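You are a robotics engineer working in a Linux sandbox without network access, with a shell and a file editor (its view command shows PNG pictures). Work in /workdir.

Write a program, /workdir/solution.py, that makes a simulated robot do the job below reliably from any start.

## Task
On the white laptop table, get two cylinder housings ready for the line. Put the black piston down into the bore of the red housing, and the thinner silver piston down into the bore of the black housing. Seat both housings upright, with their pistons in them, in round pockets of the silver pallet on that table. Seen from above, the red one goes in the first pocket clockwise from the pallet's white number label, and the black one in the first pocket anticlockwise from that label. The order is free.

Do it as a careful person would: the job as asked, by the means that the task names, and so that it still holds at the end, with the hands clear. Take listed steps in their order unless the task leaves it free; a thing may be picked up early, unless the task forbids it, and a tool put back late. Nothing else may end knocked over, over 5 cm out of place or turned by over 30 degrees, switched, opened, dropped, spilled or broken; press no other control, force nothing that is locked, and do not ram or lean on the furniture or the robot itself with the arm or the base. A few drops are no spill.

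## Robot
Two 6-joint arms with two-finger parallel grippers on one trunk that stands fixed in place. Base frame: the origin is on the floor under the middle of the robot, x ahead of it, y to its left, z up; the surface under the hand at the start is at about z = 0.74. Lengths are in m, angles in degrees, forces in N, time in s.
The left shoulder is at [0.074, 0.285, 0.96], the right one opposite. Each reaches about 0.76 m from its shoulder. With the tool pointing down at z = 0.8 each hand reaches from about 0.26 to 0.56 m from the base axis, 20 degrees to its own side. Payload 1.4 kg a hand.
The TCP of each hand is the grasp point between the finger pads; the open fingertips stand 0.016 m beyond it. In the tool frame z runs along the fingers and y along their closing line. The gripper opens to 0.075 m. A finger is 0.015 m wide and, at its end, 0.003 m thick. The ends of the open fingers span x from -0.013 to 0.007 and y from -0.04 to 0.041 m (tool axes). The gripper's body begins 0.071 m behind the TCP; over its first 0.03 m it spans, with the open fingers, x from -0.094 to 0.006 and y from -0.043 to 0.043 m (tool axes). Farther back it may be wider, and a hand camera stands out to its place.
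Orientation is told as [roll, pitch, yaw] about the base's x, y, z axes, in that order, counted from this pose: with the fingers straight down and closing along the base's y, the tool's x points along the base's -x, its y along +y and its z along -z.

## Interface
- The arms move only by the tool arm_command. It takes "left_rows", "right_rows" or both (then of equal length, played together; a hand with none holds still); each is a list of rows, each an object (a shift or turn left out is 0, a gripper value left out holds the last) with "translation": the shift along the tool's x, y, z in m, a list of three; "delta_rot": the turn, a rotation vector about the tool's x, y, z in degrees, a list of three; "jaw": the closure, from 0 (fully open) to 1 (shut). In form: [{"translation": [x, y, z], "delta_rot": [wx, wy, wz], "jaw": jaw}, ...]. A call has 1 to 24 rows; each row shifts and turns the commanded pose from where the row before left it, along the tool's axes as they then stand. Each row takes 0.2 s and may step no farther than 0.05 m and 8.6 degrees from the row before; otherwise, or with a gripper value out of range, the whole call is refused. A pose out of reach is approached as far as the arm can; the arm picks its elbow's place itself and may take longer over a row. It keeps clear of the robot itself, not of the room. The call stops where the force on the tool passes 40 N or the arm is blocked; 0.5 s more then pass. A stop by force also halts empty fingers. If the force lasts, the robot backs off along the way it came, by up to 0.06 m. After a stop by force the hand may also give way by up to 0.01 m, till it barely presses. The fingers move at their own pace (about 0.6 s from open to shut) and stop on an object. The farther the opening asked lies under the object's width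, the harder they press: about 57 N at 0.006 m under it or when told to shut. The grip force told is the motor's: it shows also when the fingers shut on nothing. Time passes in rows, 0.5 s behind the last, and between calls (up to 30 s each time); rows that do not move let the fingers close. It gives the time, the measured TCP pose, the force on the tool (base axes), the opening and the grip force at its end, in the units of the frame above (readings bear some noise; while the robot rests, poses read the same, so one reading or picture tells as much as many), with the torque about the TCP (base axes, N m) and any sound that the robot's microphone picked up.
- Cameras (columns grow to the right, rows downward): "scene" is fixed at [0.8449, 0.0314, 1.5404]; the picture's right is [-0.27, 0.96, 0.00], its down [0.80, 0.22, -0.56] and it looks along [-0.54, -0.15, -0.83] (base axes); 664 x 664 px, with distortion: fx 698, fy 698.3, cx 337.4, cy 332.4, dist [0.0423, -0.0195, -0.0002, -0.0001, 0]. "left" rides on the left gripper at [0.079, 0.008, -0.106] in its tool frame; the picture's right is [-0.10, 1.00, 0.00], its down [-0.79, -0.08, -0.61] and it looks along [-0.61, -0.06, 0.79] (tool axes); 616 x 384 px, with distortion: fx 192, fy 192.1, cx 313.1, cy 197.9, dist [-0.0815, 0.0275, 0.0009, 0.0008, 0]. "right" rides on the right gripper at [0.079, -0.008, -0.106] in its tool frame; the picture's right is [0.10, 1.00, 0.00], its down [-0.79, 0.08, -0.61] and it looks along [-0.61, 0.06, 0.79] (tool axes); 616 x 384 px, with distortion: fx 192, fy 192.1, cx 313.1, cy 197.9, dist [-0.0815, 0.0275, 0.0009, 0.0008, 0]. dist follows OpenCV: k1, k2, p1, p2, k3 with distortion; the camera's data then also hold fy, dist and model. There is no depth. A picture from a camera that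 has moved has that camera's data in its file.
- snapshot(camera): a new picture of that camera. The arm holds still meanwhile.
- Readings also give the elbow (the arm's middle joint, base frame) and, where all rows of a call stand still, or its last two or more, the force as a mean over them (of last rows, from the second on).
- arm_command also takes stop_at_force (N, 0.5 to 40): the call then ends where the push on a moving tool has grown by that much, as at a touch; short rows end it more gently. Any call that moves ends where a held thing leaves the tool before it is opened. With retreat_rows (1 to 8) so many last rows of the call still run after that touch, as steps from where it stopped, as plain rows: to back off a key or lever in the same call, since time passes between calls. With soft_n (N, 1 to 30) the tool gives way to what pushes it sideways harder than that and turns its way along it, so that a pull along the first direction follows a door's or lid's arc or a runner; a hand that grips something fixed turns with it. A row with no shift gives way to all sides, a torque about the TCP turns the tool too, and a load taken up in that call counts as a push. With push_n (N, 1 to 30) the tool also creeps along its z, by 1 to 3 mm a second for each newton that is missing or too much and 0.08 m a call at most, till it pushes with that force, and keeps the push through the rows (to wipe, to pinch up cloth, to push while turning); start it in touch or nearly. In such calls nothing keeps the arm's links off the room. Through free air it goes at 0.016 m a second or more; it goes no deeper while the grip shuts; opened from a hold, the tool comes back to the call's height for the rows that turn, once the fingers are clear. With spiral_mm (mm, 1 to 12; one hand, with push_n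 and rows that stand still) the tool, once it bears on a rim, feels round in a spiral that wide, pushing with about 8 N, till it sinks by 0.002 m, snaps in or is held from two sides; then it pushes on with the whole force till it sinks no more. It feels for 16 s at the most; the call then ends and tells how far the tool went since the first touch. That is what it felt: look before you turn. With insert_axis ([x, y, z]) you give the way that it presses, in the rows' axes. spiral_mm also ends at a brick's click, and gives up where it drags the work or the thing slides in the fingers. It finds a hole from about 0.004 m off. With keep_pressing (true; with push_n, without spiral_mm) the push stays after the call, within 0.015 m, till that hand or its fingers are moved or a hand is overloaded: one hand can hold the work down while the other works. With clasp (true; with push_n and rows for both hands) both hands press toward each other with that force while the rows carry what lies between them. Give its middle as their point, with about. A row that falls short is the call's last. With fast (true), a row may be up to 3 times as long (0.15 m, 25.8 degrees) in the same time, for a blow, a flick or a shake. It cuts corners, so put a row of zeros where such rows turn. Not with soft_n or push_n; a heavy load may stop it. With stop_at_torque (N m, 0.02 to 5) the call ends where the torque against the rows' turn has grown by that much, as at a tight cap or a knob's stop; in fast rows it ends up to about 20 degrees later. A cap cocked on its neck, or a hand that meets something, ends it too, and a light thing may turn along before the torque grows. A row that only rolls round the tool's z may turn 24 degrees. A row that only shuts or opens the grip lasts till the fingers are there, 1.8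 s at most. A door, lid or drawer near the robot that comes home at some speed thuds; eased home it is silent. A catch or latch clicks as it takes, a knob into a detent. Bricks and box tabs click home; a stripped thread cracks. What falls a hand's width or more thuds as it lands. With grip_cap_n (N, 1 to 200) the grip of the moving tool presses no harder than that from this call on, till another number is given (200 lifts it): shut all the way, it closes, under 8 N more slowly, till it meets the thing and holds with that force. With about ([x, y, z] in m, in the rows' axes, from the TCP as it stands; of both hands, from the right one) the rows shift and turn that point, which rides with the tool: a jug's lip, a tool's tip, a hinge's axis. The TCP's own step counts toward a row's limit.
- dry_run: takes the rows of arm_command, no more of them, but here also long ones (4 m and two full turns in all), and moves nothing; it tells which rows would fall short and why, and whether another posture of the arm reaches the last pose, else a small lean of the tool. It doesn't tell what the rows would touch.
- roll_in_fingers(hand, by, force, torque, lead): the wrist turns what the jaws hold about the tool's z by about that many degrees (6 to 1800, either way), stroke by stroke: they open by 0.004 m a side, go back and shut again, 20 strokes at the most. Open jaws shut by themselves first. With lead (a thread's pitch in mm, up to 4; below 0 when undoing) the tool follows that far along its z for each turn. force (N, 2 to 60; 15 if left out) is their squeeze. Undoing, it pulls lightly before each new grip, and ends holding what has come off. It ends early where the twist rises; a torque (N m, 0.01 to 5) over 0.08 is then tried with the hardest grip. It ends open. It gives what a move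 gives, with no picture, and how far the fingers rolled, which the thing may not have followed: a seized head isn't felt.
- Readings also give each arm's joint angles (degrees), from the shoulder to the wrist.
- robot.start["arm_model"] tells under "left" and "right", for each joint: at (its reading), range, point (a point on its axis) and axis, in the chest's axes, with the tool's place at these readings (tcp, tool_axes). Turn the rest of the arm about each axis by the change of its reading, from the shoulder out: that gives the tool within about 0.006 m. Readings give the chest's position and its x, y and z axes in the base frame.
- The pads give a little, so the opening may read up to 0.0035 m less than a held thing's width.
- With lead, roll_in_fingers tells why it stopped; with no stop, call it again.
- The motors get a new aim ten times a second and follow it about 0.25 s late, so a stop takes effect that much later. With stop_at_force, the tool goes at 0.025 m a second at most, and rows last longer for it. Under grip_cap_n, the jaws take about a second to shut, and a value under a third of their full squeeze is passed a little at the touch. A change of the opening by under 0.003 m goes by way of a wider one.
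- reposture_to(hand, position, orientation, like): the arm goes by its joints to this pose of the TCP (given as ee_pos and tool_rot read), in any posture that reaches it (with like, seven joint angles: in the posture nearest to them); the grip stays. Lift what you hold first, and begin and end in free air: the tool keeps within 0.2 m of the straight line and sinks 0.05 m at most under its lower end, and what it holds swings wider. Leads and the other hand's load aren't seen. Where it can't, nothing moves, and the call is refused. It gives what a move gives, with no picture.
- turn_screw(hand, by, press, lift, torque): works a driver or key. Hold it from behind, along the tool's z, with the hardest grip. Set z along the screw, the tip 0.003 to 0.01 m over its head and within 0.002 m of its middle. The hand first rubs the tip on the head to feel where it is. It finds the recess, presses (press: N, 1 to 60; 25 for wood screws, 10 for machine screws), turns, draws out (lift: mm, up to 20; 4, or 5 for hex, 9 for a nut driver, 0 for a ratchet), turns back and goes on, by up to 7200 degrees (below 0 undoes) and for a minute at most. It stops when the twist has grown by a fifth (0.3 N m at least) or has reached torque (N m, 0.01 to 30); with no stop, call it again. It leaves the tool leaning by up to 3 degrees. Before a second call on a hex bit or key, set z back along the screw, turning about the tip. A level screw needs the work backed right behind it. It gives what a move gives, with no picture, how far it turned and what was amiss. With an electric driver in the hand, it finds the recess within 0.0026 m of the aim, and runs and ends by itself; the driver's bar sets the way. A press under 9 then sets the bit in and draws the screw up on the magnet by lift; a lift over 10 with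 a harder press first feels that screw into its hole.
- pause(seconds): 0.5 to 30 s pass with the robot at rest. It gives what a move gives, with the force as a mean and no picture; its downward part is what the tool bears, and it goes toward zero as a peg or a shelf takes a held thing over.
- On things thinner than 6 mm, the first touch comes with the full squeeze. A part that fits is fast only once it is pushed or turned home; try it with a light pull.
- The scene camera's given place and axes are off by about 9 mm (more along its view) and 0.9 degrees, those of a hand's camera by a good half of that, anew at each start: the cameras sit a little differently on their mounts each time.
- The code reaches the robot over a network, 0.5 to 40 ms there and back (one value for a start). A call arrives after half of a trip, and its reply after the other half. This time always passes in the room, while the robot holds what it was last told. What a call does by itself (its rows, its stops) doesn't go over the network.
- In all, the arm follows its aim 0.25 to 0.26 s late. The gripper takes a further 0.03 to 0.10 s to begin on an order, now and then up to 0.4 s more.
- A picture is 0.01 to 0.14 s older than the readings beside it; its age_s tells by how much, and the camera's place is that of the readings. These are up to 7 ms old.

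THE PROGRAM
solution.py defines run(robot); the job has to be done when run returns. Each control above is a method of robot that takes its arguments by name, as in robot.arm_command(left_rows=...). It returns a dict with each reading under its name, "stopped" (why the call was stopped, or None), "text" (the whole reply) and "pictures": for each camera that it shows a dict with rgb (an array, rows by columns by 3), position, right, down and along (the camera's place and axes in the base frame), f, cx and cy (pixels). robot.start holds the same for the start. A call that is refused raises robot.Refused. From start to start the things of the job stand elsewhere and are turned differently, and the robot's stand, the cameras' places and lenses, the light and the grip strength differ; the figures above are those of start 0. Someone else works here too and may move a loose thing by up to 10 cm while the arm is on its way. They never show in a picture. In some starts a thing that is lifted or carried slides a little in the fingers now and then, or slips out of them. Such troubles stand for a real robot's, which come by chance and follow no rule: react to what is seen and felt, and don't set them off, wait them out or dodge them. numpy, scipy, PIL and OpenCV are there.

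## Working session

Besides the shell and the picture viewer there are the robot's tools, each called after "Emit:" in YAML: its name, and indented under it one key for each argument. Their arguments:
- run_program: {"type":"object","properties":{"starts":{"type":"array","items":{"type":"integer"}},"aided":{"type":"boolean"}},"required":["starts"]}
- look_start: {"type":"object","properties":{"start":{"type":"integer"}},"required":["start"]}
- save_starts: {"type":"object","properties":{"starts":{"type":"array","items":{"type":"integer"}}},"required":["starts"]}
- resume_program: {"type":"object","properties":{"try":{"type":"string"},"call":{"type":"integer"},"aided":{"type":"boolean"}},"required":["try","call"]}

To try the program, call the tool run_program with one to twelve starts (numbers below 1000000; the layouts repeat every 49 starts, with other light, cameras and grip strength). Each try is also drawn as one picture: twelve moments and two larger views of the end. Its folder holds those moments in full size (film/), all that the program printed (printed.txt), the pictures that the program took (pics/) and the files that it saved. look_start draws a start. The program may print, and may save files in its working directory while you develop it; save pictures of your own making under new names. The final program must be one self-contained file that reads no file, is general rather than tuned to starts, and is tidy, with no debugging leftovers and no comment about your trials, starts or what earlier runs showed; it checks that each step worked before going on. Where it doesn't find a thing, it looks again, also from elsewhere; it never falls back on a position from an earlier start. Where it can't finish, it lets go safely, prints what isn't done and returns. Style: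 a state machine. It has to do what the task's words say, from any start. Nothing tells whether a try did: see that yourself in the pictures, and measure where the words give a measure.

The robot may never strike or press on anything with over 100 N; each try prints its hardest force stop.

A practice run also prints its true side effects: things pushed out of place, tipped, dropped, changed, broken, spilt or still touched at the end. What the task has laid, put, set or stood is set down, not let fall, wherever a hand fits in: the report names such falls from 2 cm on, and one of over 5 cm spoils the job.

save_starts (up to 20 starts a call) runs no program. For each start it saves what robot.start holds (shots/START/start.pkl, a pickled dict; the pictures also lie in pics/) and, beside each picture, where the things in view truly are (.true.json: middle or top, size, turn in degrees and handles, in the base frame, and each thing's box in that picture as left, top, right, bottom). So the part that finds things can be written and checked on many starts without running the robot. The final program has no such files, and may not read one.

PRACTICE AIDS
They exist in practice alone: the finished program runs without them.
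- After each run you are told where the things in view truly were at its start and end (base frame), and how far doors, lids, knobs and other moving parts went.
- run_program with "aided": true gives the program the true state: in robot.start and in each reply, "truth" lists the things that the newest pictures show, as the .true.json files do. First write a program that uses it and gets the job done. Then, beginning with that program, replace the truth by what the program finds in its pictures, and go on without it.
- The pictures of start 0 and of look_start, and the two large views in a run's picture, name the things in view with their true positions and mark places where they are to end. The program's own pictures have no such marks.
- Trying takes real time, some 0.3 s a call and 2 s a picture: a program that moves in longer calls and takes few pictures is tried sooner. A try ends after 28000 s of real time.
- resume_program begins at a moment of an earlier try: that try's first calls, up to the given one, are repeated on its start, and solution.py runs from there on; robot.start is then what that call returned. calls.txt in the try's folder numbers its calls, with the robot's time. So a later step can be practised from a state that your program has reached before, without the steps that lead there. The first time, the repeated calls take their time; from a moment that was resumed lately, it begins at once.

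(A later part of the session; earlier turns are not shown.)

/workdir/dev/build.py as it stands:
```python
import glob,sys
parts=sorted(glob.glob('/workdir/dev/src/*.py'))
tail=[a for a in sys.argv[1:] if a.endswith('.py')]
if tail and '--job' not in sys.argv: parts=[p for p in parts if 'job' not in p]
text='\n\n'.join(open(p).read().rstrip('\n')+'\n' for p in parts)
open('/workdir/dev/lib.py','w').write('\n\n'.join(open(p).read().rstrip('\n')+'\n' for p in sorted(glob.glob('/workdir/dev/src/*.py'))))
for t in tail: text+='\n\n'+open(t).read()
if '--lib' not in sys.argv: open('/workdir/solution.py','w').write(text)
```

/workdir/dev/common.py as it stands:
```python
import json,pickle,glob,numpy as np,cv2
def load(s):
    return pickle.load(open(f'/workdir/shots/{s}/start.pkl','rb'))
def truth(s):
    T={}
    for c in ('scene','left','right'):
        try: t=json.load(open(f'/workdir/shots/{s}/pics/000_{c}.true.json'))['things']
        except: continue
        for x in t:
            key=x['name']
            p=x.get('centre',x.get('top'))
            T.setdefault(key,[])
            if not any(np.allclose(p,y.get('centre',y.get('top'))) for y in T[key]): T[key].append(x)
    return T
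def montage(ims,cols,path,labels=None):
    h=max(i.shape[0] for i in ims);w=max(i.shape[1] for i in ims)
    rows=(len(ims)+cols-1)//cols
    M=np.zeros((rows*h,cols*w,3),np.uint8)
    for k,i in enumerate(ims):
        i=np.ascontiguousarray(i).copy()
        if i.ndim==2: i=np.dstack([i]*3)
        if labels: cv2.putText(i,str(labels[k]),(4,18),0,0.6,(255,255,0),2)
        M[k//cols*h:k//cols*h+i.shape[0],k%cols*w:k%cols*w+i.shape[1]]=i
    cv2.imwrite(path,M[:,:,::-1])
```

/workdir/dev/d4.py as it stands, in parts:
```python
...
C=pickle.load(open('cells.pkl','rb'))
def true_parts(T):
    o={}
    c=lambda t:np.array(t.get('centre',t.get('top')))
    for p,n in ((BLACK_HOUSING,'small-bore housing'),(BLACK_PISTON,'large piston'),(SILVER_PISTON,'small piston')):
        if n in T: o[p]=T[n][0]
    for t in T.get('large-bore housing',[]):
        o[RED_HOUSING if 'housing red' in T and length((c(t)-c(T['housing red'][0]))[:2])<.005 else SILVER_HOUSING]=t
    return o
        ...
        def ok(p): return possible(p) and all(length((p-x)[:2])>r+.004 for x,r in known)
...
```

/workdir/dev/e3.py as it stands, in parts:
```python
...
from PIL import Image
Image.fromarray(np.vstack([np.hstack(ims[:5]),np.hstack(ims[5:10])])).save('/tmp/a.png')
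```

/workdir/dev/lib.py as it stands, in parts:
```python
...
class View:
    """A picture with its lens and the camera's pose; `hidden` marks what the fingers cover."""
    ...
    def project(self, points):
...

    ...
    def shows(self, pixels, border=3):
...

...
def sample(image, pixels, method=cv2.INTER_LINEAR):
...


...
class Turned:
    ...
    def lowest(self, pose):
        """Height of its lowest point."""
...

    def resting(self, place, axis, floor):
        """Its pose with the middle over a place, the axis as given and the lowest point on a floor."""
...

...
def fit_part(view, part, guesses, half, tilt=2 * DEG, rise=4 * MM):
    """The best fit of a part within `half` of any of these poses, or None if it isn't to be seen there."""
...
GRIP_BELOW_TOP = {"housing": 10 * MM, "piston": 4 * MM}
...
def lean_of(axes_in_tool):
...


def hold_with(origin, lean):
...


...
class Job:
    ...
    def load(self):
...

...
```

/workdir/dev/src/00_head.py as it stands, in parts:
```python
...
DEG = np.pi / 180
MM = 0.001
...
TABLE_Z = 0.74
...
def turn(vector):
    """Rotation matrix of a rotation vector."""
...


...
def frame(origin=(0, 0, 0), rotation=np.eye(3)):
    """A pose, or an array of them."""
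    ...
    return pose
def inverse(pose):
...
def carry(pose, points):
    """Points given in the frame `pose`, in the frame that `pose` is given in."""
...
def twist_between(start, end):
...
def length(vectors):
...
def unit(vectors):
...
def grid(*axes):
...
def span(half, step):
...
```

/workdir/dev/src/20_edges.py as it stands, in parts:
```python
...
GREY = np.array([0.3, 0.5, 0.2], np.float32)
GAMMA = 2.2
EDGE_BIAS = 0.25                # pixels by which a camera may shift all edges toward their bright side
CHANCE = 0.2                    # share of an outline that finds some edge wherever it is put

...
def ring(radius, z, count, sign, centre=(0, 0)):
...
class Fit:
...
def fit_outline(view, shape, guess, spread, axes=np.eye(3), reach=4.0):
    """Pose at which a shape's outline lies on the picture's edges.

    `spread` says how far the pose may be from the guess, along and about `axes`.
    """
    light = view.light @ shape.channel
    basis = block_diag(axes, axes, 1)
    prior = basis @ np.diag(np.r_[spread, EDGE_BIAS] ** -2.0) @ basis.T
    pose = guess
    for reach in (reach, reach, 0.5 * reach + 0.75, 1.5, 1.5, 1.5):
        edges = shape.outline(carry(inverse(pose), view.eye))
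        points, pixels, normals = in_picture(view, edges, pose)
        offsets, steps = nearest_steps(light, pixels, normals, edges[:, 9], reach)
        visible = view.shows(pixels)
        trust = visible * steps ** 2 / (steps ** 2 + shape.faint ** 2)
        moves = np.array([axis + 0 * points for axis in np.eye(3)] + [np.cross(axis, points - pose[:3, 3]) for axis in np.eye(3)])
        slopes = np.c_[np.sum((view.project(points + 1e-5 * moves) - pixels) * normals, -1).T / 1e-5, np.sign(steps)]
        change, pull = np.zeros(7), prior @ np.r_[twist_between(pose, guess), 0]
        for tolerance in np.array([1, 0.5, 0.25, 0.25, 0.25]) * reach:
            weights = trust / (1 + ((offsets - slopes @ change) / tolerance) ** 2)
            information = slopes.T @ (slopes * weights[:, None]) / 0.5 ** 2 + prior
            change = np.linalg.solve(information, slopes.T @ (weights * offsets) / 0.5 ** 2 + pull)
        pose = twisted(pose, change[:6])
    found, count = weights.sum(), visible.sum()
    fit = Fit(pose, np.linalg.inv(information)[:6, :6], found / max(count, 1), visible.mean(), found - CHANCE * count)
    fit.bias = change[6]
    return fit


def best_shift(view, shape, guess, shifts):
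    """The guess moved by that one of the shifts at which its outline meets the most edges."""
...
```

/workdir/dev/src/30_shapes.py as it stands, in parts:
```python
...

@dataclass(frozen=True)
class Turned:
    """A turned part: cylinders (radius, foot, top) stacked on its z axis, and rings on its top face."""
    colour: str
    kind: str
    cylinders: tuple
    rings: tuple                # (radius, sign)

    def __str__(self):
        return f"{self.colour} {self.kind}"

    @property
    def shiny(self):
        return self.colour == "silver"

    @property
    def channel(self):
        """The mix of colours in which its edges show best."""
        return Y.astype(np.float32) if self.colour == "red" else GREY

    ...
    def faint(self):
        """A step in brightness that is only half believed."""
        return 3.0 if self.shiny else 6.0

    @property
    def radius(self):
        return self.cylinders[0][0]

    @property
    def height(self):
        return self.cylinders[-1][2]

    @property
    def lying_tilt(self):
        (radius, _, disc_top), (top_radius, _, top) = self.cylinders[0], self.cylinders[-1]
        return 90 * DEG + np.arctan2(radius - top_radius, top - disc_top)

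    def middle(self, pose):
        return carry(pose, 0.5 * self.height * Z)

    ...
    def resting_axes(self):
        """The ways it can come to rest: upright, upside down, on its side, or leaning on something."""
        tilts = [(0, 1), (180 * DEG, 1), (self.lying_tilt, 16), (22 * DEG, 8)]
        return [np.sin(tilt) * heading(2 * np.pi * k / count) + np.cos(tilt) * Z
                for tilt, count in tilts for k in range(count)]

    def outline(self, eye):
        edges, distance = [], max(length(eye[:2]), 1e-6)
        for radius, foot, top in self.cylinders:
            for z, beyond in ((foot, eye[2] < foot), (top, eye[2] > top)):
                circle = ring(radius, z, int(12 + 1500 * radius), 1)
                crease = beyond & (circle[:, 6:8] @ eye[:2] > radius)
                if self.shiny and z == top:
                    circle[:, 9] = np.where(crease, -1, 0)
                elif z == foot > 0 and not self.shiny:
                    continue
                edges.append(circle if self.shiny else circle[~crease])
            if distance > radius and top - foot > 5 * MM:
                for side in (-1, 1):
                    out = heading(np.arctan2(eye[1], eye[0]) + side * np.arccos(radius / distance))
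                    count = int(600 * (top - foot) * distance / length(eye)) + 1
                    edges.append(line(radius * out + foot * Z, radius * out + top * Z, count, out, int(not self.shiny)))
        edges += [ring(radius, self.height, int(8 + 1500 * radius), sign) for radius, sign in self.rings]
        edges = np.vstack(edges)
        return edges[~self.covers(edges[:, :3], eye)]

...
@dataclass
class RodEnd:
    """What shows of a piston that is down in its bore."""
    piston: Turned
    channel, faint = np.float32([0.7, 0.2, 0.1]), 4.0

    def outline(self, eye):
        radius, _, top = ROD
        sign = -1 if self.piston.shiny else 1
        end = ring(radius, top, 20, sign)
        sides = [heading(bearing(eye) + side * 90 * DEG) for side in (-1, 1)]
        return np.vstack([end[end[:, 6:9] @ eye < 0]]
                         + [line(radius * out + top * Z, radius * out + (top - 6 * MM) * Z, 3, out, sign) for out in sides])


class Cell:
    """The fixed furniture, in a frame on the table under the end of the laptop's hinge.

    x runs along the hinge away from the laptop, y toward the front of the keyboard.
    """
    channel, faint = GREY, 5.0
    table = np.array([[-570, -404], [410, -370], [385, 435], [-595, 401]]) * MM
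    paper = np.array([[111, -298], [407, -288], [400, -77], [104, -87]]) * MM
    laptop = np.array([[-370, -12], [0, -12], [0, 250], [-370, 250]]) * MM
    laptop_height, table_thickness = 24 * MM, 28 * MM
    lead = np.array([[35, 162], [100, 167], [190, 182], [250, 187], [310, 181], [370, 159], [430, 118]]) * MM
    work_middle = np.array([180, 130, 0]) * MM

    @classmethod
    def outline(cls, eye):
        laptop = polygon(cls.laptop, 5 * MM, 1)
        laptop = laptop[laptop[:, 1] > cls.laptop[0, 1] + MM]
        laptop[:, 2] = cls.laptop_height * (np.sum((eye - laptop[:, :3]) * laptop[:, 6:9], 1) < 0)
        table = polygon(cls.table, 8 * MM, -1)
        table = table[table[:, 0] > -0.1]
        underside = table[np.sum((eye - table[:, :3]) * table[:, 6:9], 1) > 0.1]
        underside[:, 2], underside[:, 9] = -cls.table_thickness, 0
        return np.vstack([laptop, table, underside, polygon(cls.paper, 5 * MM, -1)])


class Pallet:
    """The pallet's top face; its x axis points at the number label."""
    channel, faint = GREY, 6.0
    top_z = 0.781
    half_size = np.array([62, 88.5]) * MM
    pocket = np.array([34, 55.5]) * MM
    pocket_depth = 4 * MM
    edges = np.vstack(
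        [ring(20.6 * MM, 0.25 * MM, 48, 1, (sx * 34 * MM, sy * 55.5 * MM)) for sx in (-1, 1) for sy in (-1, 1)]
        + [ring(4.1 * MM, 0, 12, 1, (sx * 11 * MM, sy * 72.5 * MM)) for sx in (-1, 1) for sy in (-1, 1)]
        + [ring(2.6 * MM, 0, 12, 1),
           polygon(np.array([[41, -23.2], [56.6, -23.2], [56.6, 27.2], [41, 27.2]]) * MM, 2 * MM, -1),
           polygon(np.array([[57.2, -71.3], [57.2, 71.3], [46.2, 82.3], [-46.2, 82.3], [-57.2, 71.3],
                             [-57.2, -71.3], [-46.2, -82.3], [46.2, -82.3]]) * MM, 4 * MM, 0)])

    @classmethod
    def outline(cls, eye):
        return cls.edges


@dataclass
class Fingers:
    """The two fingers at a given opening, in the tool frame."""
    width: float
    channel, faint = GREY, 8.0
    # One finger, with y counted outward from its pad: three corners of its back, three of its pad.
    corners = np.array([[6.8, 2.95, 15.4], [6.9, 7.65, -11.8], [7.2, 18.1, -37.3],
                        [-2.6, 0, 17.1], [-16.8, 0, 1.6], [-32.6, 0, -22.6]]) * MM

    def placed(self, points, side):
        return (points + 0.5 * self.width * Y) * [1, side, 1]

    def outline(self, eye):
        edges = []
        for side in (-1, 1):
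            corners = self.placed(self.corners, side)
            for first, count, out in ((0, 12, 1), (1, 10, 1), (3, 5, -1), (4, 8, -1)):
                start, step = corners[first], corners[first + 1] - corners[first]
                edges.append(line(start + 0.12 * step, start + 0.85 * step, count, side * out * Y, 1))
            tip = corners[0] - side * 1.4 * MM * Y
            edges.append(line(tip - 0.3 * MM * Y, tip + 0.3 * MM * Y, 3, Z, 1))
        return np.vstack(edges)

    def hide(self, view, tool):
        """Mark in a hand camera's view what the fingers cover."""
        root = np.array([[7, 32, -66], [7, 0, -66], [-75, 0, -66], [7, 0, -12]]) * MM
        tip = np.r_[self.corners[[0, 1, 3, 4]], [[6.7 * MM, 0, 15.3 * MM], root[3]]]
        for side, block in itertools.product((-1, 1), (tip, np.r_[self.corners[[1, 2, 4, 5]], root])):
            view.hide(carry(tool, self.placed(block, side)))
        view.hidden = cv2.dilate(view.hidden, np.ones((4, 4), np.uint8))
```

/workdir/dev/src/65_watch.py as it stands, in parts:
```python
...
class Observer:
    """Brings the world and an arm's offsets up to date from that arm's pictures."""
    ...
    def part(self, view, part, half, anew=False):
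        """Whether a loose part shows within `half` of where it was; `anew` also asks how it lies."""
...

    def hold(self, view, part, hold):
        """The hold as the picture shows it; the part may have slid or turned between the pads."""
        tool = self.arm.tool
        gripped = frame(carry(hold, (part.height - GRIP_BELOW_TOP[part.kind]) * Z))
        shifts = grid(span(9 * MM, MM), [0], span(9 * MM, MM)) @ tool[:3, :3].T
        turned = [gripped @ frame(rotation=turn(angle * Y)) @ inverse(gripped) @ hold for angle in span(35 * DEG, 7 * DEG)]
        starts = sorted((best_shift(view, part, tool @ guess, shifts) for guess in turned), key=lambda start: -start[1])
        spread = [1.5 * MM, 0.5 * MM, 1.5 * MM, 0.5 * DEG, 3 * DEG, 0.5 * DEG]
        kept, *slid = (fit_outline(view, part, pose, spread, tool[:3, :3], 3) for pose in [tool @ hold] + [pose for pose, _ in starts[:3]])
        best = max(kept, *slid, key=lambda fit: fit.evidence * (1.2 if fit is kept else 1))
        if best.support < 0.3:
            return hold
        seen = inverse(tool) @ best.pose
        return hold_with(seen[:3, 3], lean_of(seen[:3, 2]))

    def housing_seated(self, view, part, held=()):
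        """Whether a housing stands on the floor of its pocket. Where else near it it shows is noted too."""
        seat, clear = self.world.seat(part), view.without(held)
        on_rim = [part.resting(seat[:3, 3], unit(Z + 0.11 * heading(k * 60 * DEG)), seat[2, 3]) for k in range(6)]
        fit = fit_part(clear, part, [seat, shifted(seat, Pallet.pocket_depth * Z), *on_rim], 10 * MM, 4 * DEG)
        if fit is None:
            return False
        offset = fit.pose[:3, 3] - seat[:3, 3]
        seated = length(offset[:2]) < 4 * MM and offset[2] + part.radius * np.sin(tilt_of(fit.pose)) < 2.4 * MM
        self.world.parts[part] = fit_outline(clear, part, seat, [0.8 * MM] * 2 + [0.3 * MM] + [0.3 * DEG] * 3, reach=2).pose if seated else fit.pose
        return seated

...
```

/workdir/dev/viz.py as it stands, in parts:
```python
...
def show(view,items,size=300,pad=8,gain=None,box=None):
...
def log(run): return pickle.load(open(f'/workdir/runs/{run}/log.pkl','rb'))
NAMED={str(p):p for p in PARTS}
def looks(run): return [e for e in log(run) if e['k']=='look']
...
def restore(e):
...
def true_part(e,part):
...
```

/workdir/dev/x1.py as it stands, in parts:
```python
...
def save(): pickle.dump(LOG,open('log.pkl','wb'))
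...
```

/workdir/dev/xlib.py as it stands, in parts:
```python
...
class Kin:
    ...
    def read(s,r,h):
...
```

```bash
cd /workdir/dev; python - <<'E'
def sub(f,a,b,n=1):
    s=open(f).read(); assert s.count(a)>=1,(f,a); open(f,'w').write(s.replace(a,b) if n==0 else s.replace(a,b,n))
f='src/20_edges.py'
sub(f,"EDGE_BIAS = 0.25                # pixels by which a camera may shift all edges toward their bright side\n","BLEED_SPREAD = 0.15             # pixels by which cameras differ in how far they shift edges to the bright side\n")
sub(f,"np.r_[spread, EDGE_BIAS]","np.r_[spread, BLEED_SPREAD]")
sub(f,"np.r_[twist_between(pose, guess), 0]","np.r_[twist_between(pose, guess), shape.bleed]")
sub(f,'''    fit = Fit(pose, np.linalg.inv(information)[:6, :6], found / max(count, 1), visible.mean(), found - CHANCE * count)
    fit.bias = change[6]
    return fit
''','''    return Fit(pose, np.linalg.inv(information)[:6, :6], found / max(count, 1), visible.mean(), found - CHANCE * count)
''')
f='src/30_shapes.py'
sub(f,'''@dataclass(frozen=True)
class Turned:''','''class Shape:
    """Something with an outline, and how its edges show."""
    channel = GREY              # the mix of colours in which they show best
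    faint = 6.0                 # a step in brightness that is only half believed
    bleed = 0.0                 # pixels by which they seem to lie toward their bright side


@dataclass(frozen=True)
class Turned(Shape):''')
sub(f,'''    rings: tuple                # (radius, sign)
''','''    rings: tuple                # (radius, sign)
    foot_sign: int = 1          # of the edge of its foot; None where that edge is out of sight
''')
sub(f,'''        """The mix of colours in which its edges show best."""
''','')
sub(f,'''        """A step in brightness that is only half believed."""
        return 3.0 if self.shiny else 6.0
''','''        return 3.0 if self.shiny else 6.0

    @property
    def bleed(self):
        return 0.35 if self.colour == "red" else 0.0

    @property
    def sunk(self):
        """A housing as it shows when a pocket may hide its foot."""
        (radius, _, top), *others = self.cylinders
        return self if others else replace(self, cylinders=((radius, Pallet.pocket_depth + MM, top),))

    @property
    def aloft(self):
        """The part as it shows in the hand, where a shiny one has no shadow at its foot."""
        return replace(self, foot_sign=0) if self.shiny else self
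''')
sub(f,"    foot_sign: int = 1          # of the edge of its foot; None where that edge is out of sight\n","    foot_sign: int = 1          # of the edges under its cylinders\n")
sub(f,"circle = ring(radius, z, int(12 + 1500 * radius), 1)","circle = ring(radius, z, int(12 + 1500 * radius), self.foot_sign if z == foot else 1)")
sub(f,"upright, upside down, on its side","upright, on its side")
sub(f,"tilts = [(0, 1), (180 * DEG, 1), (self.lying_tilt, 16), (22 * DEG, 8)]","tilts = [(0, 1), (self.lying_tilt, 16), (22 * DEG, 8)]")
sub(f,"class RodEnd:","class RodEnd(Shape):")
sub(f,"class Cell:","class Cell(Shape):")
sub(f,"    channel, faint = GREY, 5.0\n","    faint = 5.0\n")
sub(f,"class Pallet:","class Pallet(Shape):")
sub(f,"    channel, faint = GREY, 6.0\n","")
sub(f,"class Fingers:","class Fingers(Shape):")
sub(f,"    channel, faint = GREY, 8.0\n","    faint = 8.0\n")
f='src/65_watch.py'
s=open(f).read()
old=s[s.index("    def hold(self, view, part, hold):"):s.index("    def housing_seated")]
new='''    def hold(self, view, part, hold):
        """The hold as the picture shows it; the part may have sunk or turned between the pads."""
        tool, shape = self.arm.tool, part.aloft
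        gripped = frame(carry(hold, (part.height - GRIP_BELOW_TOP[part.kind]) * Z))
        closing = tool[:3, 1]
        across = unit(np.cross(closing, part.middle(tool @ hold) - view.eye))
        shifts = grid(np.arange(11) * MM, span(2 * MM, MM)) @ [closing * closing[2] - Z, across]
        turned = [gripped @ frame(rotation=turn(angle * Y)) @ inverse(gripped) @ hold for angle in span(35 * DEG, 7 * DEG)]
        starts = sorted((best_shift(view, shape, tool @ guess, shifts) for guess in turned), key=lambda start: -start[1])
        axes, spread = np.c_[across, closing, np.cross(across, closing)], np.r_[np.array([1.5, 0.5, 0.6]) * MM, np.array([0.5, 3, 0.5]) * DEG]
        kept, *slid = (fit_outline(view, shape, pose, spread, axes, 3) for pose in [tool @ hold] + [pose for pose, _ in starts[:3]])
        best = max(kept, *slid, key=lambda fit: 1.2 * fit.evidence + 3 if fit is kept else fit.evidence)
        if best.support < 0.3:
            return hold
        seen = inverse(tool) @ best.pose
        return hold_with(seen[:3, 3], lean_of(seen[:3, 2]))

'''
sub(f,old,new)
E
python build.py --lib; cat > e5.py <<'E'
from viz import *
import sys
from PIL import Image
ims=[]
for run in sys.argv[2:]:
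    H=None;o=''
    for e in looks(run):
        if e['hold'] is None or e['part']!=sys.argv[1].replace('_',' '): continue
        A,W,v=restore(e);p=NAMED[e['part']]
        if e['state']=='lift': H=e['hold'];o+=f"\n{run[9:]} {e['n']} {H[:3,3]/MM} l{lean_of(H[:3,2])/DEG:.0f}"
        N=Observer(A,W).hold(v,p,H)
        o+=f" >{((N[:3,3]-H[:3,3])/MM).round(1)}{(lean_of(N[:3,2])-lean_of(H[:3,2]))/DEG:.1f}"+('K' if N is H else '');H=N
        ims.append(show(v,[(p.aloft,A.tool@H)],180,8))
    print(o.replace('  ',' '))
ims=ims[:21]
while len(ims)%7: ims.append(0*ims[0])
Image.fromarray(np.vstack([np.hstack(ims[i:i+7]) for i in range(0,len(ims),7)])).save('/tmp/a.png')
E
OMP_NUM_THREADS=1 python e5.py silver_piston 012_start0 012_start2 012_start26 012_start35
```

```text
0 21 [ 9.8 0. 25.5] l34 >[-0.9 0.2 -0.6]-1.4 >[ 0.1 -0.1 0.1]-1.6 >[-0.  0.1 -0. ]-0.7 >[-0.1 -0.1 -0. ]-1.2
0 35 [13.32 0.  26.32] l35 >[-0.3 0.2 -0.3]-2.2 >[-0.1 0.1 -0. ]-1.9
0 47 [14.52 0.  26.25] l35 >[-2.1 0.1 -1.1]-2.5 >[0. 0. 0.2]-1.1 >[-0.2 0. -0. ]-1.8 >[ 0.2 -0.  0.2]0.0

2 37 [13.9 0. 30.1] l25 >[-0.9 0.4 -0.6]-2.8 >[ 0. -0.1 0. ]-1.3

26 50 [16.07 0.  24.63] l35 >[-0.9 0.6 -0.3]-2.4 >[ 0.1 -0.1 0.1]-0.9 >[-0.3 -0.  0. ]-1.2

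35 54 [14.86 0.  27.11] l36 >[-0.9 0.1 -0.4]-2.0 >[-0.  0.1 0.1]-0.7 >[-0.1 0.1 0.1]0.2 >[ 0.1 -0.2 0.2]1.0 >[-0.2 0.2 -0.1]-1.4 >[ 0.1 -0.  0.2]1.1 >[ 0.  0.2 -0. ]0.2 >[ 0. -0.1 0.1]0.0 >[-0.1 0.1 -0.1]-0.4 >[ 0.1 -0.2 0.1]0.4
35 100 [12.19 0.  27.18] l35 >[-0.4 0. -0.2]-2.0 >[-0.1 0.1 -0.1]-3.6
35 128 [ 8.23 0.  26.98] l35 >[ 0.2 0.4 -0. ]-1.4 >[ 0. -0.1 -0.1]-1.2
```

View /tmp/a.png

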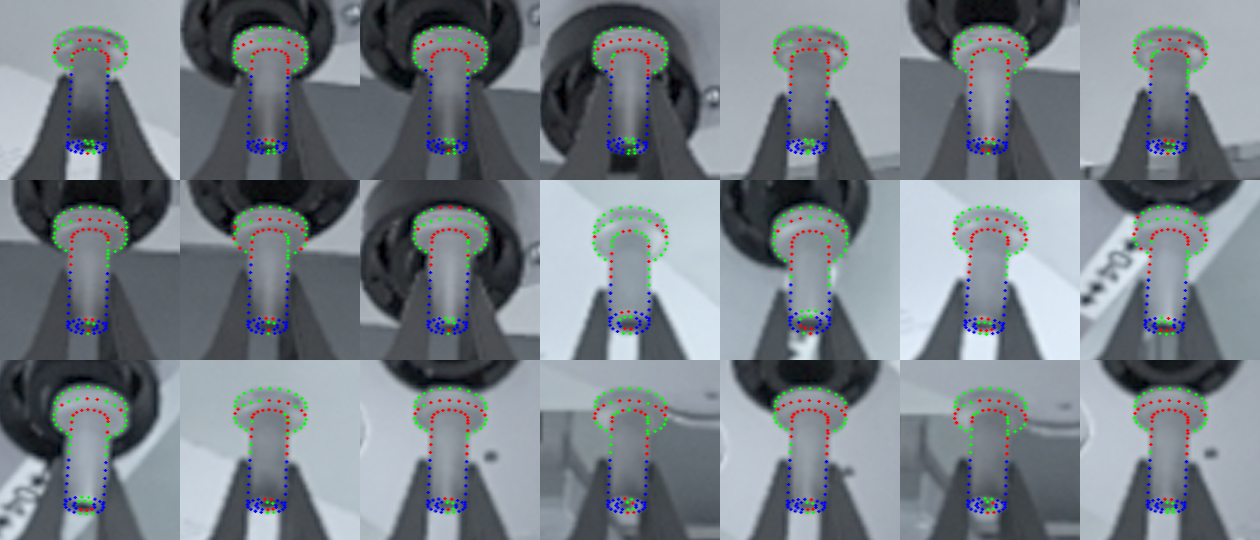

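```bash
cd /workdir/dev; cat > e6.py <<'E'
from viz import *
import sys
def relief(view,part,pose):
    pts=np.vstack([ring(r*MM,part.height,int(2*r+3),0)[:,:3] for r in (2,5,7,10,12,14,16)])
    px=view.project(carry(pose,pts));ok=view.shows(px)
    g=np.log(sample(view.smoothed(tuple(part.channel)),px)[ok]+10)
    return np.std(g),ok.mean()
R={}
for run in ['012_start0','012_start2','012_start26','012_start35']:
    for e in looks(run):
        if e['kind']=='scene' or e['state'] not in('approach','inspect'): continue
        p=NAMED[e['part']]
        if p.kind!='housing' or e['part'] not in e['parts']: continue
        t=true_part(e,p)
        if not t or 30<t['tilt']<170: continue
        A,W,v=restore(e);pose=W.parts[p]
        if length(p.middle(pose)-t['centre'])>.025: continue
        up=p.resting(p.middle(pose),Z,p.lowest(pose))
        f=fit_part(v,p,[up],12*MM)
        if f: R.setdefault((p.colour,t['tilt']>90),[]).append(relief(v,p,f.pose)[0])
for k,x in R.items(): print(k,len(x),np.percentile(x,[0,10,50,90,100]))
from d4 import C,true_parts
R={}
for s in range(60):
    cam=C[s][0];v=View(load(s)['pictures']['scene'],cam);T=truth(s)
    for p,t in true_parts(T).items():
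        if p.kind=='housing' and t['tilt']<8:
            f=fit_part(v,p,[p.resting(t['centre'],Z,TABLE_Z)],16*MM)
            if f: R.setdefault(p.colour,[]).append(relief(v,p,f.pose)[0])
for k,x in R.items(): print(k,len(x),np.percentile(x,[0,10,50,90,100]))
E
OMP_NUM_THREADS=1 python e6.py; cat d4.py
```

```text
('black', False) 52 [0.23 0.25 0.28 0.37 0.44]
('red', False) 36 [0.25 0.26 0.31 0.38 0.41]
('black', True) 6 [0.04 0.04 0.05 0.07 0.08]
black 49 [0.27 0.34 0.42 0.49 0.57]
red 58 [0.33 0.37 0.44 0.51 0.56]
silver 53 [0.17 0.19 0.26 0.32 0.34]
from viz import *
from r2 import room
import time,sys
C=pickle.load(open('cells.pkl','rb'))
def true_parts(T):
    o={}
    c=lambda t:np.array(t.get('centre',t.get('top')))
    for p,n in ((BLACK_HOUSING,'small-bore housing'),(BLACK_PISTON,'large piston'),(SILVER_PISTON,'small piston')):
        if n in T: o[p]=T[n][0]
    for t in T.get('large-bore housing',[]):
        o[RED_HOUSING if 'housing red' in T and length((c(t)-c(T['housing red'][0]))[:2])<.005 else SILVER_HOUSING]=t
    return o
def inside(poly,p,m): return cv2.pointPolygonTest(np.float32(poly),(float(p[0]),float(p[1])),True)>m
if __name__=='__main__':
  for s in range(int(sys.argv[1]),60,2):
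    cam,cell,pal=C[s];T=truth(s);v=View(load(s)['pictures']['scene'],cam);tp=true_parts(T)
    def possible(p):
        q=carry(inverse(cell),p);r=carry(inverse(pal),p)
        return inside(Cell.table,q,0) and not inside(Cell.laptop,q,-.005) and (np.abs(r[:2])>Pallet.half_size).any()
    known=[];o=f'{s:2d}';t0=time.time()
    for part in PARTS:
        if part not in tp: o+=' | ?';continue
        def ok(p): return possible(p) and all(length((p-x)[:2])>r+.004 for x,r in known)
        f=search_part(v,part,carry(cell,Cell.work_middle),.4,TABLE_Z,ok);t=np.array(tp[part]['centre'])
        if not f: o+=' |! none';continue
        known.append((part.middle(f.pose),part.radius));d=length((part.middle(f.pose)-t)[:2]);ti=tilt_of(f.pose)/DEG
        flag='!' if d>.04 or abs(ti-tp[part]['tilt'])>10 else ' '
        o+=f" |{flag}{d*1000:3.0f} {f.support:.2f} {f.evidence:2.0f}"+(f" t{ti:.0f}/{tp[part]['tilt']}" if ti>8 or tp[part]['tilt']>8 else '')
    if '!' in o or ' t' in o: print(o,f'{time.time()-t0:.0f}s',flush=True)
```

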